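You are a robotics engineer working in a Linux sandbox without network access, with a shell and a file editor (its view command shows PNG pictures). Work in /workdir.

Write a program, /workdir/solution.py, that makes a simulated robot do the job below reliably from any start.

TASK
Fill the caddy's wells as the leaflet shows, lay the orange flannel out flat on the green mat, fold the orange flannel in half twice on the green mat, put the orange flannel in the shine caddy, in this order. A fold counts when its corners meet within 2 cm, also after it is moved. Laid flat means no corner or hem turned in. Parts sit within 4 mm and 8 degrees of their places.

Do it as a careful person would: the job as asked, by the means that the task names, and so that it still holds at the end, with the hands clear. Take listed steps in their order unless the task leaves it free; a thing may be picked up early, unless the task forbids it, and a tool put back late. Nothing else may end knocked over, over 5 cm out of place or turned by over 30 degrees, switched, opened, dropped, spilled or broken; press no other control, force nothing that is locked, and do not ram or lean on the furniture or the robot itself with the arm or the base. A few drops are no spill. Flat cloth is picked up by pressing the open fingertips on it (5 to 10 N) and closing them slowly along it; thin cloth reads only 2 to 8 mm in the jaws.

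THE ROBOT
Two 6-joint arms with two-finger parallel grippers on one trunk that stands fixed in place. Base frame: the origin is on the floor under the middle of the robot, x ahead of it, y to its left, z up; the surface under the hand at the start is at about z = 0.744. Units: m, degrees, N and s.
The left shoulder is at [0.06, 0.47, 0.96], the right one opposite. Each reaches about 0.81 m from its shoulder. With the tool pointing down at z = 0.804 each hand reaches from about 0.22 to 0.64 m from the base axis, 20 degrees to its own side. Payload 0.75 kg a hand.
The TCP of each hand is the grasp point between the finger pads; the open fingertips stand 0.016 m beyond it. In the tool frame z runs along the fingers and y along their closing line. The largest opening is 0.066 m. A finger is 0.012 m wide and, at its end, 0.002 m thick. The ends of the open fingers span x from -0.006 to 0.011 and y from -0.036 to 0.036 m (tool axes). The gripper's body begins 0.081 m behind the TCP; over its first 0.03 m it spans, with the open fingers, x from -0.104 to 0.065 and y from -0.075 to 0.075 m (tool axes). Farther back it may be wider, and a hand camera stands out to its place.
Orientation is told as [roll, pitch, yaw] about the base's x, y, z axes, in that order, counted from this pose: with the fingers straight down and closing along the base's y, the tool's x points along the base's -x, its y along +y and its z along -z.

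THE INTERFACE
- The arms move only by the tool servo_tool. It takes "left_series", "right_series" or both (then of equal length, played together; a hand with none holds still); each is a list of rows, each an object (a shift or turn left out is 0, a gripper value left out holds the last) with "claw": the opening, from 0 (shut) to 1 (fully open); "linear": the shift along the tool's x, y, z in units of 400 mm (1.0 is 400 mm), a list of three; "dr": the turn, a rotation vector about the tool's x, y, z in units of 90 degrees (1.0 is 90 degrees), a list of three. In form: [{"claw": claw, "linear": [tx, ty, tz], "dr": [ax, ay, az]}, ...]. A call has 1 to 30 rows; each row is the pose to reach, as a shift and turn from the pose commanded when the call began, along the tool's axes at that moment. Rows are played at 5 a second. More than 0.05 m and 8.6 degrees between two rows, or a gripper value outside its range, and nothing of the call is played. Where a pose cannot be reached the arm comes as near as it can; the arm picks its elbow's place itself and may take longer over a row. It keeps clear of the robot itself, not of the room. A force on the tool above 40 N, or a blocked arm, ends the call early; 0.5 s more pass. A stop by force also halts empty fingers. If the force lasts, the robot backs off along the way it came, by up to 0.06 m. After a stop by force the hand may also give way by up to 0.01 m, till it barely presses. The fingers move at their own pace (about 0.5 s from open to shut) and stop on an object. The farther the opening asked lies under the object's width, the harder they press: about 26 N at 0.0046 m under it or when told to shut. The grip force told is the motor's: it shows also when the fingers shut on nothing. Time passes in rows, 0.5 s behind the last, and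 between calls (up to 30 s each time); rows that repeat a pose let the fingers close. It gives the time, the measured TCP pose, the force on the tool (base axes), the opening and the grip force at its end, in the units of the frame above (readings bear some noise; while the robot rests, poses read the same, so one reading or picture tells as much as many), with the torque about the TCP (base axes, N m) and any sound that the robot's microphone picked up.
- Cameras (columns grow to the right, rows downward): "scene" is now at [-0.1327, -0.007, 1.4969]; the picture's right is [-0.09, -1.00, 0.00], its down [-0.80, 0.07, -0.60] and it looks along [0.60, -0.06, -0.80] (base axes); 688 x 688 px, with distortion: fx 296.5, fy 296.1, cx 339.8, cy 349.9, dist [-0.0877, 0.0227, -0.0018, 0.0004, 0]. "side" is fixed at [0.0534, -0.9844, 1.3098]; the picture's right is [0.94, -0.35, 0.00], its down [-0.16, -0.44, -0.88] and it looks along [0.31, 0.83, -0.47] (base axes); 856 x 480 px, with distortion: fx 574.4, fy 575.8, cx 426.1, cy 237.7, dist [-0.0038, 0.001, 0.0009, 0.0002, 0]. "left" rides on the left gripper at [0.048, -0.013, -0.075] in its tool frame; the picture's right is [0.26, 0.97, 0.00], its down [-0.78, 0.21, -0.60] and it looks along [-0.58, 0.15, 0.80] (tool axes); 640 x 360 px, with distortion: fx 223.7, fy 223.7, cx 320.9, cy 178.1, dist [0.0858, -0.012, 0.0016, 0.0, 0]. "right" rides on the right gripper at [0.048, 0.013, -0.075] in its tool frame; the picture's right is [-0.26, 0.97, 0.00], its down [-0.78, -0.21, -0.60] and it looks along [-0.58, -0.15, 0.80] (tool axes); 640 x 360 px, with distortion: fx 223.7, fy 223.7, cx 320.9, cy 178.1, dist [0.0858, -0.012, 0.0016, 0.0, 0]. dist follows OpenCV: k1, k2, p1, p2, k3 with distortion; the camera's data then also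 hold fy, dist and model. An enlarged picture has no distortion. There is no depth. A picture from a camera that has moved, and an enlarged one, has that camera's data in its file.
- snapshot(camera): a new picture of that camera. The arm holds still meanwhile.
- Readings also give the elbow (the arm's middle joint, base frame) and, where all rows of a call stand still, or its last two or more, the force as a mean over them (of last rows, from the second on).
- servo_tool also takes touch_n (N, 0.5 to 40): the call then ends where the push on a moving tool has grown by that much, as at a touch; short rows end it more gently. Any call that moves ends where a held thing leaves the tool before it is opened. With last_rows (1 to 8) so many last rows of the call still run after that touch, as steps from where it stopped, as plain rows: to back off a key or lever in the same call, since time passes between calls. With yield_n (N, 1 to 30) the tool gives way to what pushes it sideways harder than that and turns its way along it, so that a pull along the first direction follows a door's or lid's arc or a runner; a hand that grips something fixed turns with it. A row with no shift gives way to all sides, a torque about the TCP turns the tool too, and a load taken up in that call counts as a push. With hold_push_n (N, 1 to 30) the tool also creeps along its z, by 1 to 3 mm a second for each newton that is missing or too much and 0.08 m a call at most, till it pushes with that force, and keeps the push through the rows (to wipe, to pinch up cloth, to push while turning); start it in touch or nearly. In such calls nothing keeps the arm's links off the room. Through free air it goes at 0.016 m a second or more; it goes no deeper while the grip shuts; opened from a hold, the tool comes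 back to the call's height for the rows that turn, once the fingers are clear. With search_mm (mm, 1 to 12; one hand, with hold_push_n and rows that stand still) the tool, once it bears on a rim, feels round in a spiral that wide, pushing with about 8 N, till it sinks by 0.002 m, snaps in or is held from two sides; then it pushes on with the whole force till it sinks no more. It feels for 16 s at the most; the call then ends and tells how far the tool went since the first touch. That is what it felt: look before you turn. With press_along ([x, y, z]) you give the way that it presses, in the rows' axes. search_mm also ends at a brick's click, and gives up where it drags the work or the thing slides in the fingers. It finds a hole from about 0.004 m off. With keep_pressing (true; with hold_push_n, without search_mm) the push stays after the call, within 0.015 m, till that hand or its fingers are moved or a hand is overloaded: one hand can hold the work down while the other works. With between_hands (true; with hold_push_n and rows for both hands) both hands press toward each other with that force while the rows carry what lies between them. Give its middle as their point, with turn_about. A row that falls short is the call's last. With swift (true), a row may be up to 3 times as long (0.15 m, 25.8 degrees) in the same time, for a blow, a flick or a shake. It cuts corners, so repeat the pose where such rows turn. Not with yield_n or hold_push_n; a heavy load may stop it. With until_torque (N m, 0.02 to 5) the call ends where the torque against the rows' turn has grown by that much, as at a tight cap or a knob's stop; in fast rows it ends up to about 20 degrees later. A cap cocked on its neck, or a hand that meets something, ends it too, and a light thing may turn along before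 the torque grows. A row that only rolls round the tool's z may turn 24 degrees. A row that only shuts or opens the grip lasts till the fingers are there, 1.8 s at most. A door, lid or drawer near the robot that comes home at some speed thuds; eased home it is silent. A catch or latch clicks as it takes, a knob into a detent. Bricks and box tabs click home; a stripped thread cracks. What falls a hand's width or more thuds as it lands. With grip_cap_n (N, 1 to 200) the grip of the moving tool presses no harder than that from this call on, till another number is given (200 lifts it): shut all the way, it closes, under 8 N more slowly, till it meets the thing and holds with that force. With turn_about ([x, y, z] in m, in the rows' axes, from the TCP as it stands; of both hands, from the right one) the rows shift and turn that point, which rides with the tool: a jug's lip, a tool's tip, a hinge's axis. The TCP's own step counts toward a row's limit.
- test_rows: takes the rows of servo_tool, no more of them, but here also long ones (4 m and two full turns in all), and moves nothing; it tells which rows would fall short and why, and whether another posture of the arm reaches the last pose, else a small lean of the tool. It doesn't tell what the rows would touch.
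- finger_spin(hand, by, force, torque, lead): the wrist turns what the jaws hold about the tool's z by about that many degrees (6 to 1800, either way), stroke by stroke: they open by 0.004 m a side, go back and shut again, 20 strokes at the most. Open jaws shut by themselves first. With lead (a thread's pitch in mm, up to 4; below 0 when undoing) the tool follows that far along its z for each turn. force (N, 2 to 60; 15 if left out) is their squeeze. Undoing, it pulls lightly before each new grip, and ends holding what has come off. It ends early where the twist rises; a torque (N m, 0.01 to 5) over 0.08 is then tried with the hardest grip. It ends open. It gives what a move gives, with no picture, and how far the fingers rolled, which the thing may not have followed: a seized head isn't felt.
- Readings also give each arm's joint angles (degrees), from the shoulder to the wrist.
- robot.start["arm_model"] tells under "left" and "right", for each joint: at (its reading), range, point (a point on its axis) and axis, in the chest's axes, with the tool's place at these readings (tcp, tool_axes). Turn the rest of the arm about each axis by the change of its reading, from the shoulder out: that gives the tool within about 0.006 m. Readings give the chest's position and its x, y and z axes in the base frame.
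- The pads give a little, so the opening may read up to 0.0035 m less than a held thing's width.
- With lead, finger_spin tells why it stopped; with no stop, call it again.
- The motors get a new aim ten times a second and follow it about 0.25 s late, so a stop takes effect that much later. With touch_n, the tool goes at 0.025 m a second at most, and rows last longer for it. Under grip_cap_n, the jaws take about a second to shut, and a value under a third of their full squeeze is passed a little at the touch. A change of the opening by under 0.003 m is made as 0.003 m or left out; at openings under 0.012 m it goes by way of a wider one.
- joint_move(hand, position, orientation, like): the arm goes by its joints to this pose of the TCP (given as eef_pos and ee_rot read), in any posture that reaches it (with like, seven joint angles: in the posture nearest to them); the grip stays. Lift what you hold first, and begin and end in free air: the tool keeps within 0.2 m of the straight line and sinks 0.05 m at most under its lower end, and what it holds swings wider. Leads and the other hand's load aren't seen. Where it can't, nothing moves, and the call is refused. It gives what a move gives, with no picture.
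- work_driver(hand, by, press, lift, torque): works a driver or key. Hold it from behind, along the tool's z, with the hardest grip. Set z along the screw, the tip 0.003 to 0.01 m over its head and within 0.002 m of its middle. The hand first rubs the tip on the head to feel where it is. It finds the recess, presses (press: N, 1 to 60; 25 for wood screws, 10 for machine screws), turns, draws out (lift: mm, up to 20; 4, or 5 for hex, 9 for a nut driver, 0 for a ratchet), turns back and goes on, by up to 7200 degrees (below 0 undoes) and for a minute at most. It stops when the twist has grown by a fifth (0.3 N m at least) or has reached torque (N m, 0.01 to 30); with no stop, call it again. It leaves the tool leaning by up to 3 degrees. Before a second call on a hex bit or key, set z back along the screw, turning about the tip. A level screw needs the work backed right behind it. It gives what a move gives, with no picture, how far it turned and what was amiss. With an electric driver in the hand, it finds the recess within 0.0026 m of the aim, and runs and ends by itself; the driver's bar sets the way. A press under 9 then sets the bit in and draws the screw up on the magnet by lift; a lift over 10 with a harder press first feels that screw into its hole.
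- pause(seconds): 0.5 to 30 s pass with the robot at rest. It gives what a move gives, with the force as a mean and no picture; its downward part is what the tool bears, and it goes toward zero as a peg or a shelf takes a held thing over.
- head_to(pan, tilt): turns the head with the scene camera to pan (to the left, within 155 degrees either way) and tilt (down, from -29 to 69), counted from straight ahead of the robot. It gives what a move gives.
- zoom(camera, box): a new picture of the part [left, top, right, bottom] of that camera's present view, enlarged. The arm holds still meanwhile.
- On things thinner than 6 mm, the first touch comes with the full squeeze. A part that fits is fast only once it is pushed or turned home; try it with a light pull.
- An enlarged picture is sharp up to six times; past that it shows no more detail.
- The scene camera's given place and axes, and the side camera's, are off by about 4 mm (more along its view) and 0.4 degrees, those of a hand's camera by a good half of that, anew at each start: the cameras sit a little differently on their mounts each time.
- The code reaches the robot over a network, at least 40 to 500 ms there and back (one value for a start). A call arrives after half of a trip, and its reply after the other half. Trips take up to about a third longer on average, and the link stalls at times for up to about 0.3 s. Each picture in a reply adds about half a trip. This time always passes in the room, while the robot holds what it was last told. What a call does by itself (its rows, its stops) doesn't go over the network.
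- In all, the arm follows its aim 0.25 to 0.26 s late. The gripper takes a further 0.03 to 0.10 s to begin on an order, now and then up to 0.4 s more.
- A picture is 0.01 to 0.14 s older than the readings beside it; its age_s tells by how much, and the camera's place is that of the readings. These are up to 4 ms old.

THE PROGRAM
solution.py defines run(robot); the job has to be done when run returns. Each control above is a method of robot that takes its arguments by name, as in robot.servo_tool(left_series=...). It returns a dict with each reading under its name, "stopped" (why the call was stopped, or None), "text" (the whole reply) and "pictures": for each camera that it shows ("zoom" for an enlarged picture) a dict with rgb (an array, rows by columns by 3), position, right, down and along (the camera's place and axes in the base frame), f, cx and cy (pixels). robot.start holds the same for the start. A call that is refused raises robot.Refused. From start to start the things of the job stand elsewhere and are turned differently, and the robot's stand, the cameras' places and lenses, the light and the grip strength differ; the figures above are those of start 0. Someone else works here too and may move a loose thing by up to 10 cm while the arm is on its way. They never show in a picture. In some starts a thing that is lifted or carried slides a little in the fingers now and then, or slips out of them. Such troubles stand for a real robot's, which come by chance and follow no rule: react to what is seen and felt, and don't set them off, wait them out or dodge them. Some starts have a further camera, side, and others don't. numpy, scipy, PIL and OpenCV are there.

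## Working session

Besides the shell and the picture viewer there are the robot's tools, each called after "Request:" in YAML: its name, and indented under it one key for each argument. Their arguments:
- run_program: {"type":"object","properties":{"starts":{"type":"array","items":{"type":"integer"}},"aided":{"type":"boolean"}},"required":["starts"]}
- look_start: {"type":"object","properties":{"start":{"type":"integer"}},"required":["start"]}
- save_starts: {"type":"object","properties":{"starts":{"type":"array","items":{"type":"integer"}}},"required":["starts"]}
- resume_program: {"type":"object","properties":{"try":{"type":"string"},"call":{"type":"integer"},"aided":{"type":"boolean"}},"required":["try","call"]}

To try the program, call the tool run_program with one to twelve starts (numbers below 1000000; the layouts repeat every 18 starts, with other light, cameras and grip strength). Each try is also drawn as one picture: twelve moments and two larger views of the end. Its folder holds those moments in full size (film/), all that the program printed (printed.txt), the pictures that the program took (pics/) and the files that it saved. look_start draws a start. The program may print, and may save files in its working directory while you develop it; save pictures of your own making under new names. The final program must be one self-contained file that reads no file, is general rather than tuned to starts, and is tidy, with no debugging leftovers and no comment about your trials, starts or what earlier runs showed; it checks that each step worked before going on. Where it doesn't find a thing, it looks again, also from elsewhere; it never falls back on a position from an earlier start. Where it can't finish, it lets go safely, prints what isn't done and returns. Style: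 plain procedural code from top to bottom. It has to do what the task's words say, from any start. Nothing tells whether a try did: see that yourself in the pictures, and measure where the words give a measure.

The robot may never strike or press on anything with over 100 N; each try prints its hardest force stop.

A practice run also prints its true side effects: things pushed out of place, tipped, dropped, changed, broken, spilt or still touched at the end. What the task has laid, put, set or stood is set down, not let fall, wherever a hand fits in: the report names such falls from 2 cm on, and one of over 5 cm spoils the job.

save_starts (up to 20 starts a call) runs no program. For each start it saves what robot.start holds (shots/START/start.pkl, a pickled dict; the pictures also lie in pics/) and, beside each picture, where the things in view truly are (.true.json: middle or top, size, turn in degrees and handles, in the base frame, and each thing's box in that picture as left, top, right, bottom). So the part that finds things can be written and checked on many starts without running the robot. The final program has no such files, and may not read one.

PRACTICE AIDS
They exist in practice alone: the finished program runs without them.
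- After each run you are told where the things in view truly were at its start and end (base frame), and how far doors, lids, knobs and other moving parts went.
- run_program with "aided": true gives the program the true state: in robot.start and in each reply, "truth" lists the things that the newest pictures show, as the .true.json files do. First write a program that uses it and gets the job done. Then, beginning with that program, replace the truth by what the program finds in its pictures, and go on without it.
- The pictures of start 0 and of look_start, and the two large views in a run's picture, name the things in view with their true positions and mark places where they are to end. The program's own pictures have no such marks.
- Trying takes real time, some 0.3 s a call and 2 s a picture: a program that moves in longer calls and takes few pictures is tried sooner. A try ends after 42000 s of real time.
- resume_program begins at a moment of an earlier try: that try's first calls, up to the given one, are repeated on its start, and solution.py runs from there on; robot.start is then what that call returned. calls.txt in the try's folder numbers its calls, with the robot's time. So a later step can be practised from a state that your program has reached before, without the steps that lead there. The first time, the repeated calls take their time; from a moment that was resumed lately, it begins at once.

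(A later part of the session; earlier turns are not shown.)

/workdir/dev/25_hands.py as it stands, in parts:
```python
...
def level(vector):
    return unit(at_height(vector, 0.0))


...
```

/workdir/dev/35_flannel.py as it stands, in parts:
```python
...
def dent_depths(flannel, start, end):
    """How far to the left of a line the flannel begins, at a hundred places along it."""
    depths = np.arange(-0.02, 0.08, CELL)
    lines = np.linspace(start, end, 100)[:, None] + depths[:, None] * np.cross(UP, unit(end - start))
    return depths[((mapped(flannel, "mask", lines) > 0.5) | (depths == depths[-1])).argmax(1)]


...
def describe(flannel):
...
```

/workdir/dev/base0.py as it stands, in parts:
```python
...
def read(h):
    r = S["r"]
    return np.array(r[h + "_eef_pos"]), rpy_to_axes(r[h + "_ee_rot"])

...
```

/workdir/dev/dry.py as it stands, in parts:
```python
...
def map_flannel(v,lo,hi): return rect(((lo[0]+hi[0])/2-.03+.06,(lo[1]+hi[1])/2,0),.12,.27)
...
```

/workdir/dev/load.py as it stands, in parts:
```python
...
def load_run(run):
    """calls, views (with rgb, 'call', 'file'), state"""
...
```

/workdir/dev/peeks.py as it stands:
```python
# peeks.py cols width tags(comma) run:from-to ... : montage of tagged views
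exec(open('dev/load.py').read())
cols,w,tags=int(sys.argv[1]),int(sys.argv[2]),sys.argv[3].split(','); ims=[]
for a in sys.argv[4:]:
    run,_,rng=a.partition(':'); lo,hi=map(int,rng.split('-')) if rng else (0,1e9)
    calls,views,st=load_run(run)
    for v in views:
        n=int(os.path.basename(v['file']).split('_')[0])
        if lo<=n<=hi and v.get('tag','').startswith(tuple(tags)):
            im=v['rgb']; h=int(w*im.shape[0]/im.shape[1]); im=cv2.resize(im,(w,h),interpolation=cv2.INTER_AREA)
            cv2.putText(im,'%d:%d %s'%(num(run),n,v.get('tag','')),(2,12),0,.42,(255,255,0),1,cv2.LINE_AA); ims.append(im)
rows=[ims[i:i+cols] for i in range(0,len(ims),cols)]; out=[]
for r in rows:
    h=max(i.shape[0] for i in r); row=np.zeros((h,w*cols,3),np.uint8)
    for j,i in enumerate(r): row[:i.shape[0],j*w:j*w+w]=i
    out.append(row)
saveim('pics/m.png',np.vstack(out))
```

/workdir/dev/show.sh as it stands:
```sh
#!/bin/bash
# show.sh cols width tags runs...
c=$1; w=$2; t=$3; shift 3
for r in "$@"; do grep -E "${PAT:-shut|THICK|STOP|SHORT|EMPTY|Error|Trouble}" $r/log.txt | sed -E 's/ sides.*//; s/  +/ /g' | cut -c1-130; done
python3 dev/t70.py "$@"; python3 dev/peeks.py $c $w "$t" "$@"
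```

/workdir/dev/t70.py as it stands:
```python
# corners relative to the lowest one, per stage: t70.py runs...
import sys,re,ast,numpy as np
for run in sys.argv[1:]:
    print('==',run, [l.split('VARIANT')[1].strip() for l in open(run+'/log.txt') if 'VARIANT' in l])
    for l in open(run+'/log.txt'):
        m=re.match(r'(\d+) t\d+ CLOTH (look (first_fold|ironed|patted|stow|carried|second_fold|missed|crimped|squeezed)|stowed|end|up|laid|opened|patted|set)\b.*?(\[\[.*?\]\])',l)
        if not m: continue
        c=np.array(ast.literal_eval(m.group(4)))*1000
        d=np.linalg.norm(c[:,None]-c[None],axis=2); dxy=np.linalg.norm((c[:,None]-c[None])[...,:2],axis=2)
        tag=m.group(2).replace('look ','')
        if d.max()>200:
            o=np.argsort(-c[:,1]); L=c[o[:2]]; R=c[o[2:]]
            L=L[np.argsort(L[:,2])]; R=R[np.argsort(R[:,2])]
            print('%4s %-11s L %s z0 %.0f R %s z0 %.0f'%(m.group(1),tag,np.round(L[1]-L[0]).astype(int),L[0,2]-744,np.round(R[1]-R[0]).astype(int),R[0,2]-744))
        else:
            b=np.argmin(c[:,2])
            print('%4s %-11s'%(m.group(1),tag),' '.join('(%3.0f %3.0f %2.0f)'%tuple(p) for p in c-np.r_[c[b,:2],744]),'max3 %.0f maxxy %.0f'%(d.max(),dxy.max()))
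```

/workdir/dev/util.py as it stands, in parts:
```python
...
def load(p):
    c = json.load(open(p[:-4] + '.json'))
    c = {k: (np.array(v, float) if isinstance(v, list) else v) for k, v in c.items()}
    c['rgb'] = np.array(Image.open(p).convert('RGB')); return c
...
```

Request:
resume_program:
  try: "093_start1"
  call: 253
  aided: true

```text
start 1: the program ran to its end; ended at 494 s after 94 calls; force stops 0; side effects: none; picture: runs/098_start1/film.png
truly, at the start (base frame, m): wax tin middle [0.344, 0.299, 0.753], turned -88.0 degrees; dauber middle [0.312, 0.089, 0.779], turned -42.0 degrees; cream jar middle [0.4, 0.086, 0.764], turned -93.0 degrees; edge dye bottle middle [0.374, 0.156, 0.777], turned -101.0 degrees; orange flannel middle [0.636, 0.19, 0.753], its own corners [[0.668, 0.173, 0.741], [0.637, 0.086, 0.741], [0.622, 0.079, 0.749], [0.544, 0.26, 0.741]], 37% lying open; green mat top [0.495, -0.135, 0.744], turned -90.0 degrees; caddy top [0.525, -0.46, 0.746], turned -90.0 degrees; shine caddy middle [0.485, -0.46, 0.756], turned -90.0 degrees; leaflet middle [0.767, -0.334, 0.873], turned -96.0 degrees
truly, at the end (base frame, m): wax tin middle [0.383, -0.379, 0.759], turned -155.0 degrees; dauber middle [0.383, -0.442, 0.785], turned -168.0 degrees; cream jar middle [0.383, -0.501, 0.77], turned 134.0 degrees; edge dye bottle middle [0.384, -0.559, 0.783], turned 126.0 degrees; orange flannel middle [0.413, -0.025, 0.749], its own corners [[0.341, 0.032, 0.748], [0.345, 0.058, 0.741], [0.358, 0.043, 0.753], [0.366, 0.032, 0.745]], 30% lying open; green mat top [0.495, -0.135, 0.744], turned -90.0 degrees; caddy top [0.526, -0.462, 0.746], turned -90.0 degrees; dark heel lift middle [0.394, 0.623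, 0.761], turned 0.0 degrees; rubber top piece middle [0.394, 0.535, 0.762], turned 0.0 degrees; steel shank middle [0.43, 0.473, 0.76], turned 0.0 degrees; dark heel lift middle [0.494, 0.623, 0.761], turned 0.0 degrees; leather sole middle [0.495, 0.723, 0.768], turned 0.0 degrees; cork filler middle [0.497, 0.536, 0.76], turned 0.0 degrees; parts board middle [0.495, 0.615, 0.756], turned -90.0 degrees; shine caddy middle [0.486, -0.462, 0.756], turned -90.0 degrees; heel dowel middle [0.523, 0.475, 0.769], turned 0.0 degrees
```

```bash
cd /workdir && PAT="push|shut|THICK|STOP|SHORT" dev/show.sh 5 340 "look opened,look first,look second,look crimped,s " runs/098_start1
```

```text
263 t370 push left [0.4723 0.0168 0.7483] miss [ 1.9 1.5 -0. ] lean 16 Fz 8.7 w 0.0419 0.2
264 t370 push right [ 0.4889 -0.2083 0.7476] miss [-0.6 -1.4 -0.6] lean 14 Fz 9.9 w 0.0413 0.1
267 t381 shut left [0.4706 0.017 0.7479] miss [ 0.3 1.6 -0.4] lean 16 Fz 8.4 w 0.004 2.9
268 t381 shut right [ 0.4891 -0.2094 0.7477] miss [-0.3 -2.3 -0.5] lean 14 Fz 11.7 w 0.0036 5.3
287 t411 push right [ 0.3961 -0.2237 0.7462] miss [-1. 0.5 -1.3] lean 3 Fz 11.4 w 0.0396 0.1
289 t415 shut right [ 0.4001 -0.2085 0.7469] miss [ 3. -5.2 -0.6] lean 3 Fz 12.4 w 0.003 23.3
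293 t419 THICK 0.0035 covered 0.00
321 t451 push left [0.3565 0.0236 0.749 ] miss [ 1.8 -2.8 1.5] lean 0 Fz 11.4 w 0.0376 0.1
323 t458 shut left [0.356 0.022 0.749] miss [ 1.3 -4.3 1.5] lean 0 Fz 12.0 w 0.0211 1.6
337 t481 push left [0.368 0.0361 0.7491] miss [ 0.9 -2.2 1.6] lean 0 Fz 10.2 w 0.0389 0.2
339 t483 shut left [0.3721 0.038 0.7492] miss [ 4.9 -0.3 1.7] lean 0 Fz 9.7 w 0.0205 2.2
== runs/098_start1 []
 279 first_fold  L [-24  -2   6] z0 1 R [-12  -1   5] z0 1
 310 opened      (-25  -1  4) (-15  23 16) ( -4   6 27) (  0   0  1) max3 32 maxxy 27
 315 second_fold ( -4 -24  5) (  0   0 -2) ( 12 -11 11) ( 21 -23  1) max3 31 maxxy 31
 322 set         ( -4 -26  3) (  0   0 -3) ( 12 -14  4) ( 21 -24  1) max3 32 maxxy 32
 324 set         ( -6 -24  1) (  0   0 -1) (  9 -26  4) ( 19 -23  0) max3 30 maxxy 30
 326 set         ( -3 -25  4) (  0   0 -3) ( 11 -15  4) ( 21 -24  1) max3 32 maxxy 32
 331 crimped     ( -4 -25  4) (  0   0 -3) ( 10 -16  4) ( 21 -25  1) max3 33 maxxy 33
 338 set         ( -3 -25  1) (  0   0 -3) (  9 -16 10) ( 20 -26  1) max3 33 maxxy 33
 340 set         (  1 -22  3) (  0   0 -2) ( 22 -10 15) ( 23 -23  0) max3 33 maxxy 33
 342 set         ( -4 -26  1) (  0   0 -3) ( 16 -15 13) ( 22 -26  1) max3 34 maxxy 34
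 347 crimped     ( -4 -26  4) (  0   0 -3) ( 13 -15  9) ( 21 -26  1) max3 34 maxxy 33
```

View /workdir/pics/m.png

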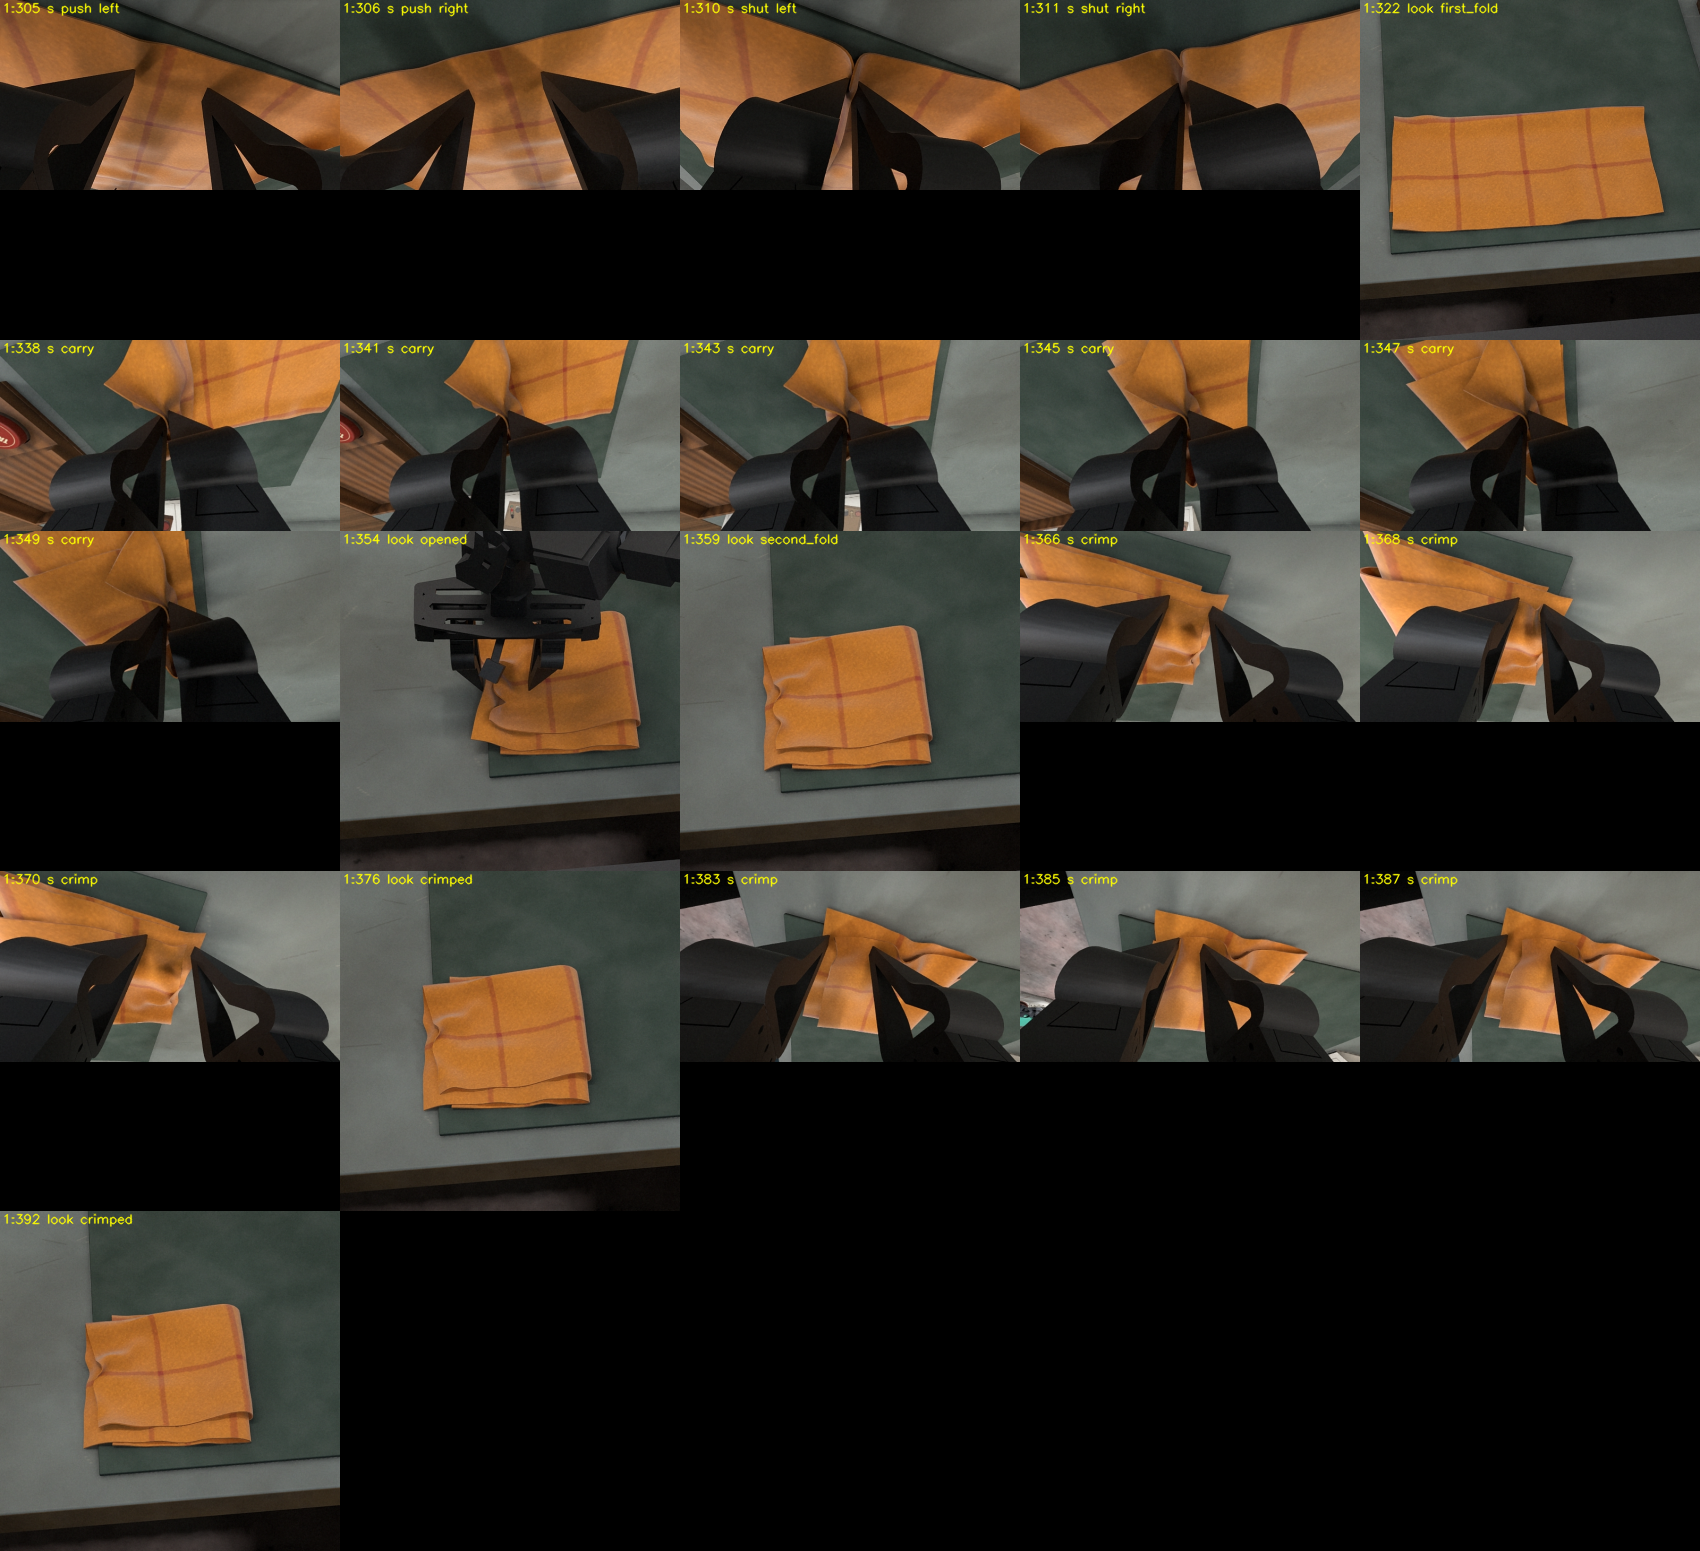

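```bash
cd /workdir
python3 dev/t70.py runs/093_start{1,3,5,9,11,14,16,20,24,28} | grep -v -E " up | laid +L| end |stow" | cut -c1-110
```

```text
== runs/093_start1 []
 281 first_fold  L [13 -4 14] z0 -1 R [18  5  8] z0 -3
 301 laid        ( 11  -1 12) ( 27 -30 33) ( 22 -30 36) (  0   0 -2) max3 53 maxxy 40
 303 opened      (  9  -1 10) ( 23  -1 26) (  1 -16 14) (  0   0 -1) max3 35 maxxy 27
 309 second_fold (  9  -1 10) ( 22   6 18) (  0 -16 14) (  0   0 -1) max3 31 maxxy 31
 320 patted      (  8  -1  8) ( 22   7 15) ( -1 -16 11) (  0   0 -1) max3 33 maxxy 33
 336 laid        (  8  -7 12) ( 24 -11 16) ( -7 -18 17) (  0   0  6) max3 32 maxxy 32
== runs/093_start3 []
 323 first_fold  L [12  2  4] z0 1 R [12  6  8] z0 1
 341 laid        (  4   6  4) ( 19 -31 34) ( 18 -34 28) (  0   0  1) max3 50 maxxy 42
 343 opened      (  1   6  3) ( 15   2 24) ( 16 -11 20) (  0   0  1) max3 28 maxxy 23
 348 second_fold (  1   6  3) ( 14   3 23) ( 16 -10 20) (  0   0  1) max3 28 maxxy 22
 359 patted      ( -1   5  2) ( 22  -4 16) ( 15  -9 12) (  0   0  1) max3 28 maxxy 25
 375 laid        (  4   1  6) ( 17 -20 20) (  8 -20 18) (  0   0  3) max3 31 maxxy 26
 391 patted      (  4   1  5) ( 14 -24 13) (  8 -21 21) (  0   0  3) max3 30 maxxy 28
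== runs/093_start5 []
 278 first_fold  L [ 7 -3 15] z0 1 R [14  6  7] z0 1
 297 laid        (  4   3 13) ( 11 -51 19) (  3 -43 10) (  0   0  1) max3 55 maxxy 54
 299 opened      (  3   3 10) (  6   7 23) (  4  -5 28) (  0   0  1) max3 28 maxxy 12
 304 second_fold (  3   3 10) (  5  10 18) (  1   2 22) (  0   0  1) max3 21 maxxy 11
 315 patted      (  2   3  8) (  3  11 13) (  0   3 15) (  0   0  1) max3 17 maxxy 11
 331 laid        (  6   1 12) ( 11   3 17) (  4  -3 18) (  0   0  5) max3 17 maxxy 11
 347 patted      (  5   3 10) ( 11   4 14) (  4  -2 16) (  0   0  5) max3 15 maxxy 12
== runs/093_start9 []
 298 first_fold  L [13 -4  4] z0 1 R [11  0  6] z0 1
 317 laid        (  0   0  1) ( 12 -44  9) ( -2 -41 22) (  5  -1  3) max3 46 maxxy 46
 319 opened      (  0   0  1) (  7  -3 24) ( -2   7 20) (  3  -1  3) max3 24 maxxy 13
 324 second_fold (  0   0  1) (  4   5 20) ( -4  10 13) (  3  -1  3) max3 20 maxxy 13
 335 patted      (  0   0  1) (  2   6 16) ( -4  10 12) (  3  -1  3) max3 16 maxxy 13
 351 laid        (  0   0  4) (  8 -10 21) (  3   7 17) (  2  -1  5) max3 21 maxxy 18
== runs/093_start11 []
 300 first_fold  L [-7  1  9] z0 4 R [ 15 -11   5] z0 1
 318 laid        ( -8   2 12) ( 20 -45 23) ( -2 -10 24) (  0   0  3) max3 56 maxxy 55
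 320 opened      (-10   2 11) ( 15 -35 29) ( 11   7 31) (  0   0  3) max3 48 maxxy 45
 325 second_fold (-10   3 11) (  6  -2 31) (  5  23 14) (  0   0  3) max3 30 maxxy 25
 335 patted      (  0   0  6) ( 11   1 18) ( 18  21  7) (  5  -2  6) max3 28 maxxy 28
 351 laid        (  0   0  9) (  8  -9 20) ( 24   7 16) (  2  -2 10) max3 26 maxxy 25
== runs/093_start14 []
 288 first_fold  L [4 0 1] z0 5 R [-10  -1   2] z0 8
 306 laid        (  4   4  6) (  0   0  2) ( 18 -55 14) ( 19 -42 37) max3 61 maxxy 61
 308 opened      ( -2   4  2) (  0   0  1) (  8 -31 26) (  5  -6 31) max3 44 maxxy 36
 313 second_fold (  0   0  1) (  7  -3  1) ( 11  -9 21) (  4   1 15) max3 25 maxxy 14
 324 patted      (  0   0  1) (  7  -4  1) ( 15  -8  8) (  3   2 11) max3 18 maxxy 17
 340 laid        ( -1   7  4) (  0   0  3) (  0  -8 18) (  2   5 15) max3 21 maxxy 15
 356 patted      ( -1   7  4) (  0   0  3) (  0  -7 17) (  2   6 13) max3 19 maxxy 14
== runs/093_start16 []
 291 first_fold  L [ 5 -3 16] z0 1 R [-2  5  5] z0 1
 308 laid        (  0   0  1) (  4  -1  9) ( -8 -41  7) ( 25 -55  6) max3 61 maxxy 60
 310 opened      (  0   0  1) (  5   0  8) (  9  -7 37) ( 29 -48  6) max3 56 maxxy 56
 315 second_fold (  0   0  1) (  3   0  9) (  2  13 19) ( 33 -30 32) max3 55 maxxy 53
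 326 patted      (  0   0  1) (  2   0  7) (  1  15 12) ( 31 -26 34) max3 55 maxxy 51
 340 laid        (  0   0  8) (  1  -2 13) ( 10   6 19) ( -3 -42 37) max3 53 maxxy 50
 356 patted      (  0   0  4) (  1  -1 10) ( 10   6 15) ( -3 -37 38) max3 50 maxxy 45
== runs/093_start20 []
 331 first_fold  L [-10   6  10] z0 3 R [10  0  6] z0 5
 350 laid        (-11   5 12) ( 21 -50 25) ( 22 -47 34) (  0   0  3) max3 65 maxxy 64
 352 opened      (-12   5 12) (  6 -29 38) (-15  -7 35) (  0   0  3) max3 46 maxxy 38
 357 second_fold (-12   5 12) (  6 -29 38) (-15  -7 35) (  0   0  3) max3 46 maxxy 38
 368 patted      ( -9   3  5) (  9 -25 32) (-14  -5 10) (  0   0  4) max3 43 maxxy 33
 384 laid        (  0   0  8) (-12 -20 29) ( -5  -2 18) (  2  -5  8) max3 31 maxxy 23
 400 patted      (  0   0  7) (-13 -20 28) ( -5  -2 16) (  2  -5  7) max3 32 maxxy 24
== runs/093_start24 []
 310 first_fold  L [14 -3  3] z0 1 R [-3  2  3] z0 1
 329 laid        (  0   0  1) (  7  -2 12) ( 16 -38 36) ( 23 -43  7) max3 54 maxxy 49
 331 opened      (  0   0  1) (  6  -1  9) ( 17  11 21) ( 21 -42 25) max3 53 maxxy 53
 336 second_fold (  0   0  1) (  6  -1 10) ( 16  14 16) ( 23 -17 30) max3 41 maxxy 32
 347 patted      (  0   0  1) (  4   0  8) ( 14  17 11) ( 24 -13 30) max3 40 maxxy 32
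 363 laid        (  0   0  3) (  3  -2 10) ( 25   0 19) ( 13 -30 31) max3 43 maxxy 33
 379 patted      (  0   0  3) (  3  -2 10) ( 24   1 16) ( 14 -29 31) max3 43 maxxy 32
== runs/093_start28 []
 315 first_fold  L [9 1 5] z0 1 R [ 7  5 21] z0 -3
 334 laid        ( -3   1  5) (  0   0  1) ( 15 -34 15) ( 30 -29 43) max3 59 maxxy 45
 336 opened      ( -2   0  3) (  0   0  1) ( 15 -16 28) ( 18  10 27) max3 35 maxxy 26
 341 second_fold (  0   0  1) (  3   0  1) ( 15  -5 22) ( 18  17  9) max3 26 maxxy 25
 352 patted      ( -4   0  2) (  0   0  1) ( 10  -5 17) ( 14  17  6) max3 25 maxxy 25
 368 laid        (  0   0  5) (  0   0  3) ( 12 -16 22) ( 27   3 12) max3 29 maxxy 27
```

```bash
cd /workdir && grep -hE "MIDDLE|CLOTH|DOUBLED| laid | opened " runs/097_start1/log.txt runs/098_start1/log.txt | sed -E 's/ sides.*//; s/  +/ /g; s/ N [0-9]+ \[[^]]*\]//' | grep -v -E "set|crimped" | cut -c1-230; cat dev/t71.py | head -30
```

```text
255 t356 MIDDLE {'left': array([0.4703, 0.0151, 0.745 ]), 'right': array([ 0.4894, -0.2069, 0.745 ])} [ 0.4795 -0.0981 0.745 ]
267 t383 laid left [0.4722 0.0133 0.7716] miss [ 1.9 -1.8 3.3] lean 16 Fz -4.8 w 0.0026 3.9
267 t383 laid right [ 0.4903 -0.206 0.7707] miss [0.9 0.8 2.4] lean 14 Fz -5.5 w 0.0083 19.8
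268 t383 CLOTH laid 0.83 [[0.354, 0.033, 0.752], [0.37, -0.243, 0.749], [0.591, -0.236, 0.759], [0.584, 0.039, 0.762]] top 0.785
271 t388 CLOTH hang 0.15 [[0.247, 0.038, 0.744], [0.254, -0.233, 0.737], [0.292, -0.245, 0.762], [0.289, 0.024, 0.745]] top 0.877
272 t392 laid left [0.4569 0.0139 0.7669] miss [2. 0.2 2.9] lean 14 Fz 2.6 w 0.0026 3.6
272 t392 laid right [ 0.4573 -0.2089 0.7655] miss [1.7 0.2 1.5] lean 14 Fz 3.1 w 0.0083 19.7
273 t392 CLOTH laid 0.5 [[0.343, 0.045, 0.753], [0.331, -0.23, 0.749], [0.35, -0.246, 0.745], [0.345, 0.033, 0.745]] top 0.775
278 t400 CLOTH look first_fold A 0.556 S [275. 152. 291. 135.] G [ 4. 11. 16. 0.] 0.52 [[0.343, 0.045, 0.754], [0.33, -0.23, 0.749], [0.35, -0.246, 0.745], [0.344, 0.032, 0.745]] top 0.763
278 t400 DOUBLED [0.07 0.066 0.068]
292 t419 CLOTH lifted 0.42 [[0.341, 0.04, 0.754], [0.339, -0.152, 0.826], [0.36, -0.161, 0.822], [0.343, 0.027, 0.745]] top 0.826
307 t430 laid right [0.3757 0.0131 0.7605] miss [0.5 3.6 4.5] lean 0 Fz 4.9 w 0.0026 23.1
308 t430 CLOTH laid 0.27 [[0.341, 0.043, 0.754], [0.346, 0.028, 0.769], [0.363, 0.01, 0.772], [0.343, 0.03, 0.745]] top 0.781
309 t432 opened right [0.3752 0.0323 0.7592] miss [0.9 2.9 2. ] lean 4 Fz 2.3 w 0.0396 0.0
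310 t432 CLOTH opened 0.27 [[0.34, 0.043, 0.752], [0.342, 0.037, 0.753], [0.355, 0.024, 0.765], [0.343, 0.03, 0.745]] top 0.781
315 t441 CLOTH look second_fold A 0.290 S [139. 144. 150. 149.] G [ 2. 2. 14. 6.] 0.27 [[0.34, 0.043, 0.749], [0.342, 0.037, 0.75], [0.353, 0.03, 0.754], [0.343, 0.03, 0.745]] top 0.778
255 t356 MIDDLE {'left': array([0.4703, 0.0151, 0.745 ]), 'right': array([ 0.4894, -0.2069, 0.745 ])} [ 0.4795 -0.0981 0.745 ]
271 t384 laid left [0.4712 0.0149 0.7698] miss [ 0.9 -0.2 1.5] lean 16 Fz -5.0 w 0.0023 22.9
271 t384 laid right [ 0.4903 -0.2063 0.7697] miss [0.9 0.5 1.4] lean 14 Fz -5.1 w 0.0026 2.8
274 t392 laid left [0.4564 0.0139 0.7673] miss [1.6 0.2 3.3] lean 14 Fz 1.9 w 0.0023 22.9
274 t392 laid right [ 0.4567 -0.2092 0.7653] miss [ 1.1 -0.1 1.3] lean 14 Fz 3.2 w 0.0026 3.0
279 t400 CLOTH look first_fold A 0.561 S [274. 148. 280. 144.] G [1. 9. 3. 2.] 0.54 [[0.339, 0.042, 0.751], [0.334, -0.233, 0.75], [0.346, -0.232, 0.745], [0.363, 0.044, 0.745]] top 0.758
279 t400 DOUBLED [0.069 0.066 0.067]
293 t419 CLOTH lifted 0.4 [[0.336, 0.031, 0.751], [0.36, -0.182, 0.828], [0.388, -0.18, 0.805], [0.36, 0.034, 0.745]] top 0.837
308 t430 laid right [0.396 0.0103 0.76 ] miss [-0. 1.9 4. ] lean 2 Fz 4.4 w 0.003 23.4
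309 t431 opened right [0.3978 0.0287 0.7603] miss [1.6 0.4 2.5] lean 6 Fz 2.6 w 0.0403 0.1
310 t431 CLOTH opened 0.28 [[0.335, 0.034, 0.748], [0.345, 0.058, 0.76], [0.356, 0.041, 0.771], [0.36, 0.035, 0.745]] top 0.772
315 t440 CLOTH look second_fold A 0.308 S [147. 144. 149. 161.] G [4. 2. 5. 7.] 0.29 [[0.335, 0.034, 0.749], [0.339, 0.058, 0.742], [0.351, 0.047, 0.755], [0.36, 0.035, 0.745]] top 0.763
# t71.py out-size run:tag:corner ... : crops of scene zooms round a true corner (FL NL NR FR)
exec(open('dev/load.py').read())
import re, ast
ims=[]
for a in sys.argv[2:]:
    run,tag,which=a.split(':'); calls,views,st=load_run('runs/'+run)
    v=[v for v in views if v.get('tag','')=='look '+tag][0]
    c=np.array(v['truth']['orange flannel']['own_corners']); m=c.mean(0)
    d={'FL':(1,1),'NL':(-1,1),'NR':(-1,-1),'FR':(1,-1)}[which]
    p=c[np.argmax((c-m)[:,:2]@d)]
    p=p+np.r_[st['mat'][:2]-np.array(v['truth']['green mat']['top'][:2]),0] if 'green mat' in v['truth'] else p
    u=project(v,np.array([p]))[0]; q=project(v,np.array([np.r_[p[:2]-0.015*np.array(d),0.75]]))[0].astype(int); r=95
    im=np.ascontiguousarray(np.pad(v['rgb'],((r,r),(r,r),(0,0)))[q[1]:q[1]+2*r,q[0]:q[0]+2*r]); s=int(sys.argv[1])
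    im=cv2.resize(im,(s,s),interpolation=cv2.INTER_CUBIC); cv2.circle(im,tuple(((u-q+r)*s/2/r).astype(int)),4,(0,0,255),1)
    cv2.putText(im,a[4:],(2,12),0,.42,(255,255,0),1,cv2.LINE_AA); ims.append(im)
while len(ims)%4: ims.append(0*ims[0])
saveim('pics/m.png',np.vstack([np.hstack(ims[i:i+4]) for i in range(0,len(ims),4)]))
```

```bash
cd /workdir && grep -n -i -E "jaws|width" dev/e30.py dev/e29.py dev/old_fold5.py dev/old_fold6.py dev/e11.py | head -30; grep -hE "push|shut|LEG|HEMS|BESIDE" runs/057*/log.txt | cut -c1-150 | head -40; sed -n 1,126p dev/25_hands.py
```

```text
dev/e30.py:18:    for off, width in ((-4, .044), (-8, .044), (-12, .044), (4, .044), (-4, .056), (-8, .056), (0, .056), (-4, .044)):
dev/e30.py:24:        pinch(poses, in_place(HANDS), width, 8.0)
dev/e30.py:25:        measure("off %d w %.3f flat %.0f %.0f" % (off, width, 1000 * np.linalg.norm(c[0] - c[1]), 1000 * np.linalg.norm(c[2] - c[3])), c)
dev/e30.py:26:        unpinch(poses, in_place(HANDS), width + 0.008, 6.0)
dev/e29.py:5:        s, h = beside_jaws(hand); VIEWS[-1][1]["tag"] = "s " + tag + " " + hand; r = state["readings"]; out[hand] = s
dev/e29.py:10:def press_close(poses, width, push, tag):
dev/e29.py:11:    go(poses, 0.008 * UP, step=0.01, jaws=width)
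dev/e29.py:17:    slide_jaws({hand: np.zeros(3) for hand in poses}, 0.0)
dev/e29.py:18:    set_jaws({hand: 0.0 for hand in poses})
dev/e29.py:22:    go(poses, 0.025 * UP, step=0.02, jaws=RIDGE_WIDTH)
dev/e29.py:23:    found = press_close(poses, RIDGE_WIDTH, push, "0")
dev/e29.py:28:        set_jaws({hand: 0.024 for hand in poses}, 2)
dev/old_fold5.py:6:HEM_WIDTH = 0.036
dev/old_fold5.py:7:FLAP = 0.012  # how far a pinched hem then sticks out of the jaws
dev/old_fold5.py:18:def fold_place(x, y, way, width):
dev/old_fold5.py:20:    cloth = corners_of((0, 0, way - state["mat"][2]), (FLANNEL / 4, width / 2), 0.0)
dev/old_fold5.py:38:def free_corners(place, width):
dev/old_fold5.py:40:    region = corners_of(np.r_[from_frame(place, [0.04, 0, 0])[:2], place[2]], (0.09, width / 2 + 0.04), CLOTH_Z)
dev/old_fold5.py:52:    return corners if max(gap, tucked) < 0.01 and abs(line_of(corners)[2] - width) < 0.015 else None
dev/old_fold5.py:65:def pinch_hem(hands, middle, across, grip, jaws, push, doubled=()):
dev/old_fold5.py:68:    poses = {hand: hem_press(middle + (STYLE["inset"] + jaws / 2) * ahead, across, grip, STYLE["pre"] * (hand in doubled) * ahead)[hand] for hand in hands}
dev/old_fold5.py:70:    return pinch(poses, {hand: (jaws / 2 + 0.002) * ahead for hand in hands}, jaws, push, doubled)
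dev/old_fold5.py:107:    middle, across, width = line_of(rear_corners(flannel["box"], place[2]))
dev/old_fold5.py:108:    grip = {"span": width - 2 * SIDE_GAP, "turns": {"left": math.pi, "right": 0.0}, "pitches": {hand: 14 for hand in HANDS}, "lower": 0.0}
dev/old_fold5.py:109:    return pinch_hem(HANDS, middle, across, grip, HEM_WIDTH, 8.0) and fold_over(middle, across, place, grip)
dev/old_fold5.py:116:    middle, across, width = line_of(rear_corners(flannel["box"], -SIDE[far] * math.pi / 2))
dev/old_fold5.py:117:    grip = {"span": width - 2 * SIDE_GAP, "turns": {hand: math.pi * (far == "right") for hand in HANDS},
dev/old_fold5.py:119:    return pinch_hem(HANDS, middle, across, grip, STYLE["jaws"], STYLE["push"], [near]) and fold_over(middle, across, place, grip)
dev/old_fold6.py:5:RIDGE_WIDTH = 0.044
dev/old_fold6.py:19:def fold_place(x, y, way, width):
398 t694    push left [0.364  0.0582 0.7484] miss [ 1.8 -0.1  0.3] lean 10 Fz 8.0 w 0.0432 0.1
398 t694    push right [ 0.3609 -0.1703  0.7485] miss [2.5 0.5 0.5] lean 10 Fz 9.2 w 0.0442 0.0
400 t705    shut left [0.3634 0.0586 0.7484] miss [1.3 0.3 0.3] lean 10 Fz 10.0 w 0.0034 5.5
400 t705    shut right [ 0.3606 -0.1711  0.7482] miss [ 2.2 -0.2  0.1] lean 10 Fz 11.5 w 0.0024 12.8
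422 t746    push left [0.3528 0.0578 0.7481] miss [-0.6  0.9  0.1] lean 10 Fz 8.2 w 0.0437 0.0
422 t746    push right [ 0.348  -0.1702  0.7485] miss [0.4 1.5 0.5] lean 10 Fz 10.5 w 0.0439 0.1
424 t757    shut left [0.3539 0.0582 0.748 ] miss [ 0.5  1.2 -0. ] lean 10 Fz 10.6 w 0.0027 5.7
424 t757    shut right [ 0.3486 -0.1705  0.7484] miss [0.9 1.2 0.4] lean 10 Fz 11.0 w 0.0046 6.2
446 t797    push left [0.3398 0.0537 0.7481] miss [ 1.5 -1.8  0.1] lean 10 Fz 9.9 w 0.0442 0.1
446 t797    push right [ 0.3291 -0.1736  0.7484] miss [-2.  -0.6  0.4] lean 10 Fz 13.2 w 0.0444 0.0
448 t803    shut left [0.3401 0.0535 0.7483] miss [-0.  -0.2  0.1] lean 10 Fz 0.3 w 0.0019 33.6
448 t803    shut right [ 0.3315 -0.1723  0.749 ] miss [-0.1  0.3  0.4] lean 10 Fz 0.6 w 0.002 33.1
470 t837    push left [0.3406 0.0586 0.7482] miss [0.8 1.3 0.2] lean 10 Fz 11.0 w 0.0444 0.1
470 t837    push right [ 0.3468 -0.1709  0.7486] miss [-0.9  0.2  0.6] lean 10 Fz 11.7 w 0.0444 0.9
472 t848    shut left [0.3399 0.0582 0.7483] miss [0.2 0.7 0.3] lean 10 Fz 10.6 w 0.0026 8.5
472 t848    shut right [ 0.3485 -0.1707  0.7483] miss [0.7 0.5 0.2] lean 10 Fz 11.7 w 0.0031 7.7
494 t887    push left [0.3333 0.0537 0.7481] miss [ 1.1 -2.5  0.1] lean 10 Fz 10.8 w 0.0553 0.0
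494 t887    push right [ 0.3283 -0.1717  0.7487] miss [-0.5  0.   0.7] lean 10 Fz 11.6 w 0.0546 0.1
496 t900    shut left [0.3312 0.055  0.748 ] miss [-1.  -1.3  0. ] lean 10 Fz 11.0 w 0.0029 4.0
496 t900    shut right [ 0.3295 -0.1717  0.7485] miss [0.7 0.1 0.5] lean 10 Fz 10.9 w 0.0049 7.2
518 t946    push left [0.3267 0.0596 0.7479] miss [-1.   1.2 -0.1] lean 10 Fz 11.4 w 0.0554 0.1
518 t946    push right [ 0.3253 -0.169   0.7486] miss [0.5 1.3 0.6] lean 10 Fz 11.5 w 0.0561 0.0
520 t959    shut left [0.3262 0.0576 0.7481] miss [-1.5 -0.8  0.1] lean 10 Fz 8.0 w 0.0032 10.1
520 t959    shut right [ 0.3245 -0.1689  0.7484] miss [-0.3  1.3  0.4] lean 10 Fz 11.1 w 0.0044 10.9
542 t994    push left [0.3263 0.0446 0.7479] miss [ 0.1 -0.2 -0.1] lean 10 Fz 8.7 w 0.0556 0.0
542 t994    push right [ 0.3107 -0.178   0.7488] miss [1.9 2.3 0.8] lean 10 Fz 10.8 w 0.0554 0.0
544 t1007    shut left [0.3255 0.0443 0.7481] miss [-0.8 -0.6  0. ] lean 10 Fz 9.4 w 0.0022 13.3
544 t1007    shut right [ 0.309  -0.1786  0.7487] miss [0.3 1.8 0.7] lean 10 Fz 12.5 w 0.0043 7.0
566 t1038    push left [0.3224 0.0472 0.748 ] miss [-1.2  0.9 -0. ] lean 10 Fz 11.5 w 0.044 0.1
566 t1038    push right [ 0.2983 -0.1767  0.7487] miss [-1.5  0.3  0.7] lean 10 Fz 13.8 w 0.0435 0.4
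568 t1049    shut left [0.3235 0.0456 0.748 ] miss [-0.2 -0.7 -0.1] lean 10 Fz 8.4 w 0.0043 3.7
568 t1049    shut right [ 0.3    -0.1761  0.7487] miss [0.1 0.9 0.7] lean 10 Fz 13.2 w 0.0056 6.2


# ---------------------------------------------------------------- placing the fingertips

# Points that enclose the gripper's body, the housing on its front and the camera on its back, in tool axes.
HAND_HULL = np.array([[x, y, z] for x in (-0.035, 0.035) for y in (-0.075, 0.075) for z in (-0.075, -0.15)]
                     + [[x, y, z] for x, z in ((-0.104, -0.081), (-0.13, -0.11), (-0.11, -0.15), (0.068, -0.06))
                        for y in (-0.028, 0.028)])


def tips_at(point, axes):
    return point - axes @ FINGERTIP, axes


def tips_of(hand):
    position, axes = hand_pose(hand)
    return position + axes @ FINGERTIP


def shifted(pose, shift):
    return pose[0] + shift, pose[1]


def level(vector):
    return unit(at_height(vector, 0.0))


def other(hand):
    return HANDS[hand == "left"]


def nearer_first(point):
    return sorted(HANDS, key=lambda hand: np.linalg.norm(point - SHOULDER[hand]))


def surface_at(points):
    """The points on the bench, the mat or the caddy under or over these."""
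    points = np.array(points, float)
    in_caddy = to_frame(state["caddy"], points)[..., :2]
    on_mat = np.all(np.abs(to_frame(state["mat"], points)[..., :2]) < MAT_HALF + 0.01, -1)
    points[..., 2] = np.where(np.all(np.abs(in_caddy) < CADDY_HALF, -1),
                              np.where(in_caddy[..., 0] < DECK_BACK, DECK_Z, TRAY_Z), np.where(on_mat, MAT_Z, BENCH_Z))
    return points


def is_free(hand, position, axes, width=0.05):
    """Whether a pose is within reach, with a little to spare, and clear of bench, robot's stand and leaflet."""
    if not within_reach(hand, position + 0.012 * outward(hand, position) - 0.01 * UP, axes):
        return False
    fingers = [[x * (0.008 + 0.3 * rise), y * (width / 2 + 0.004 + 0.55 * rise), TIP - rise]
               for rise in np.arange(0.036, 0.08, 0.006) for x in (1, -1) for y in (1, -1)]
    shape = np.r_[HAND_HULL, fingers]
    aim = motor_aim(hand, readings_for(hand, position, axes), 0.0)
    hull = position + shape @ axes.T
    both = np.r_[hull, aim[0] + shape @ aim[1].T]
    beyond = to_frame(state["mat"], hull)[:, 0] - MAT_HALF - 0.5 * (hull[:, 2] - BENCH_Z)
    return bool(hull[:, 2].min() > MAT_Z + 0.006 and not np.any((both[:, 0] < PLATFORM_X) & (both[:, 2] < PLATFORM_Z + 0.005))
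                and not np.any((beyond > 0) & (hull[:, 2] < 1.03) & (hull[:, 1] < state["mat"][1] + 0.13)))


def leaning(hand, point, facing, toward, leans, tilt=np.zeros(3)):
    """The first free pose with the fingertips at a point, among those that lean toward a direction by these degrees."""
    for lean in leans:
        pose = tips_at(point, tool_axes(facing, np.radians(lean * toward + tilt)))
        if is_free(hand, *pose):
            return pose
    return None


def carrying(hand, point, facing, tilt=np.zeros(3), least=0):
    """A free pose with the fingertips at a point, or as near it as there is one, leaning no more than it must."""
    home = at_height(SHOULDER[hand] + 0.35 * heading(-0.7 * SIDE[hand]), max(point[2], 0.9))
    for share in np.linspace(0, 1, 41):
        place = point + share * (home - point)
        pose = (leaning(hand, place, facing, outward(hand, place), range(least, 75, 2), tilt)
                or leaning(hand, place, facing, -heading(0), range(3, 31, 3), tilt))
        if pose is not None:
            return pose
    raise Trouble("a place is out of reach")


def apart(poses):
    """Whether the two hands are clear of each other in these poses."""
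    hulls = [poses[hand][0] + HAND_HULL @ poses[hand][1].T for hand in HANDS]
    ways = np.array([heading(angle) + slope * UP for angle in np.arange(0, 6.3, 0.1) for slope in (-0.4, -0.2, 0, 0.2, 0.4)]).T
    return bool(np.any((hulls[0] @ ways).min(0) > (hulls[1] @ ways).max(0)))


def go(poses, shift=np.zeros(3), **options):
    return follow({hand: [shifted(pose, shift)] for hand, pose in poses.items()}, **options)


def goals(hands):
    return {hand: state["goal"][hand] for hand in hands}


def approach(poses, height=0.07):
    """Brings hands from where they are to a height over their poses, keeping well above the bench."""
    paths = {}
    for hand, pose in poses.items():
        above = shifted(pose, height * UP)
        on_way = blend(hand, state["goal"][hand], above, 0.6, True)
        paths[hand] = [(at_height(on_way[0], max(on_way[0][2], 0.93)), on_way[1]), above]
    follow(paths, step=0.045, swing=True)


def push_down(hands, push):
    """The options of a call in which the hands press straight down."""
    down = np.zeros(3)
    for hand in hands:
        high, low = (pose_of(hand, readings_for(hand, *shifted(state["goal"][hand], z * UP))) for z in (0.0, -0.01))
        down += unit(low[0] - high[0]) @ state["aim"][hand][1]
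    return {"hold_push_n": push, "press_along": unit(down).tolist()}


def pitched(facing, pitch):
    return tool_axes(facing, pitch * heading(facing))


def facing_of(hand):
    return attitude(state["goal"][hand][1])[0]


def held_point(hand):
    position, axes = state["goal"][hand]
    return position + axes @ FINGERTIP
```

```bash
cd /workdir && cat dev/load.py && cat > dev/t74.py <<'E'
# spine position at "laid" in fold 2 against the final overshoot
exec(open('dev/load.py').read())
for run in sys.argv[1:]:
    calls,views,st=load_run(run)
    tags=[v.get('tag','') for v in views]
    if 'look second_fold' not in tags: continue
    i=tags.index('look second_fold'); j=max(k for k in range(i) if tags[k]=='look first_fold')
    v=views[j]; f=describe(map_flannel(v,np.array([.25,-.35,0]),np.array([.6,.3,0]))); beside,target,corner,closed=f['box']
    way=level(target-corner); out=[]
    for k in range(j+1,i+1):
        if tags[k] in('look laid','look opened','look second_fold'):
            g=map_flannel(views[k],target-[.03,.2,0],target+[.19,.03,0])
            d=.175-dent_depths(g,target-.175*way,beside-.175*way)
            out.append('%s %s'%(tags[k][5:9],np.round(1000*d[[15,35,55,75]]).astype(int)))
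    c=np.array(views[i]['truth']['orange flannel']['own_corners'])
    c0=np.array(v['truth']['orange flannel']['own_corners']); o=np.argsort(-c0[:,1]); L=o[:2]; R=o[2:]; L=L[np.argsort(c0[L,2])]; R=R[np.argsort(c0[R,2])]
    print(run[5:],*out,'L3,L4 y',np.round(1000*((c[R[::-1]]-c[L].mean(0))@way)),'len %.0f'%(1000*np.linalg.norm(target-corner)))
E
python3 dev/t74.py runs/093_start{1,3,5,9,11,14,16,20,24,28} runs/09[678]*
```

```text
import glob, pickle, json, os, sys
for _f in sorted(glob.glob('/workdir/dev/[1-8][0-9]_*.py')): exec(compile(open(_f).read(), _f, 'exec'))
from PIL import Image
np.set_printoptions(precision=4, suppress=True, linewidth=220)
def saveim(p, a): Image.fromarray(np.clip(a, 0, 255).astype(np.uint8)).save(p)
def load_run(run):
    """calls, views (with rgb, 'call', 'file'), state"""
    calls, views, st = pickle.load(open(run + '/log.pkl', 'rb'))
    fs = [f for f in sorted(glob.glob(run + '/pics/*.png'), key=lambda f: int(os.path.basename(f).split('_')[0])) if not os.path.basename(f).startswith('000')]
    out = []; fs = fs[len(fs) - len(views):]
    for (k, v), f in zip(views, fs):
        v = dict(v); v['rgb'] = np.array(Image.open(f).convert('RGB')); v['call'] = k; v['file'] = f; v.pop('colours', None); out.append(v)
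    assert len(fs) == len(views), (len(fs), len(views))
    return calls, out, st
def truth_of(start):
    return {t['name']: t for t in json.load(open(f'/workdir/shots/{start % 18}/pics/000_scene.true.json'))['things']}
def num(run): return int(run.rstrip('/').split('start')[-1])
def tool_view(v):
    return placed(v, v['mount'][0], v['mount'][1])
def replay_aims(calls):
    """commanded pose per hand after each call (valid while no stops)"""
    aim={}; out=[]
    for name,args,rep in calls:
        if name=='joint_move':
            aim[args['hand']]=(np.array(args['position']),Rotation.from_euler('xyz',args['orientation'],degrees=True).as_matrix()@FINGERS_DOWN)
        if name=='servo_tool':
            for h in HANDS:
                if h+'_series' in args and h in aim:
                    r=args[h+'_series'][-1]; p,R=aim[h]
                    aim[h]=(p+R@np.array(r.get('linear',[0,0,0]))*.4, R@turn(np.array(r.get('dr',[0,0,0]))*math.pi/2))
                    if rep['stopped'] or 'hold_push_n' in args: aim.pop(h)
        out.append(dict(aim))
    return out
def rep_pose(rep,h):
    return np.array(rep[h+'_eef_pos']),Rotation.from_euler('xyz',rep[h+'_ee_rot'],degrees=True).as_matrix()@FINGERS_DOWN
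def jac(h,q):
    p,R=pose_of(h,q); J=np.zeros((6,6))
    for i in range(6):
        p2,R2=pose_of(h,q+np.eye(6)[i]*1e-5); J[:3,i]=(p2-p)/1e-5; J[3:,i]=turn_between(R,R2)/1e-5
    return JTraceback (most recent call last):
  File "/workdir/dev/t74.py", line 8, in <module>
    v=views[j]; f=describe(map_flannel(v,np.array([.25,-.35,0]),np.array([.6,.3,0]))); beside,target,corner,closed=f['box']
                           ~~~~~~~~~~~^^^^^^^^^^^^^^^^^^^^^^^^^^^^^^^^^^^^^^^^^^^^^^
  File "/workdir/dev/35_flannel.py", line 24, in map_flannel
    warmth, redness, glow = tints_at(view, grid)
                            ~~~~~~~~^^^^^^^^^^^^
  File "/workdir/dev/35_flannel.py", line 15, in tints_at
    red, green, blue = np.moveaxis(np.where(colours > 0, colours - state["bench"], 0), -1, 0)
                                                                   ~~~~~^^^^^^^^^
KeyError: 'bench'
```

```bash
cd /workdir && sed -i 's/    calls,views,st=load_run(run)/    calls,views,st=load_run(run); state.update(st)/' dev/t74.py && python3 dev/t74.py runs/093_start{1,3,5,9,11,14,16,20,24,28} runs/09[678]*
```

```text
093_start1 laid [147 147 146 145] open [146 146 146 145] seco [146 146 146 144] L3,L4 y [  7. -16.] len 276
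093_start3 laid [144 144 144 144] open [143 144 144 143] seco [143 144 144 143] L3,L4 y [  0. -13.] len 279
093_start5 laid [131 132 134 136] open [131 133 135 136] seco [131 133 135 136] L3,L4 y [9. 0.] len 273
093_start9 laid [135 134 134 135] open [135 134 134 135] seco [133 133 133 133] L3,L4 y [11.  5.] len 277Traceback (most recent call last):
  File "/workdir/dev/t74.py", line 13, in <module>
    d=.175-dent_depths(g,target-.175*way,beside-.175*way)
           ~~~~~~~~~~~^^^^^^^^^^^^^^^^^^^^^^^^^^^^^^^^^^^
  File "/workdir/dev/35_flannel.py", line 66, in dent_depths
    return depths[((mapped(flannel, "mask", lines) > 0.5) | (depths == depths[-1])).argmax(1)]
                    ~~~~~~^^^^^^^^^^^^^^^^^^^^^^^^
  File "/workdir/dev/35_flannel.py", line 49, in mapped
    cells = (np.asarray(points) - flannel["grid"][0, 0])[..., 1::-1] / CELL
                                  ~~~~~~~^^^^^^^^
TypeError: 'NoneType' object is not subscriptable
```

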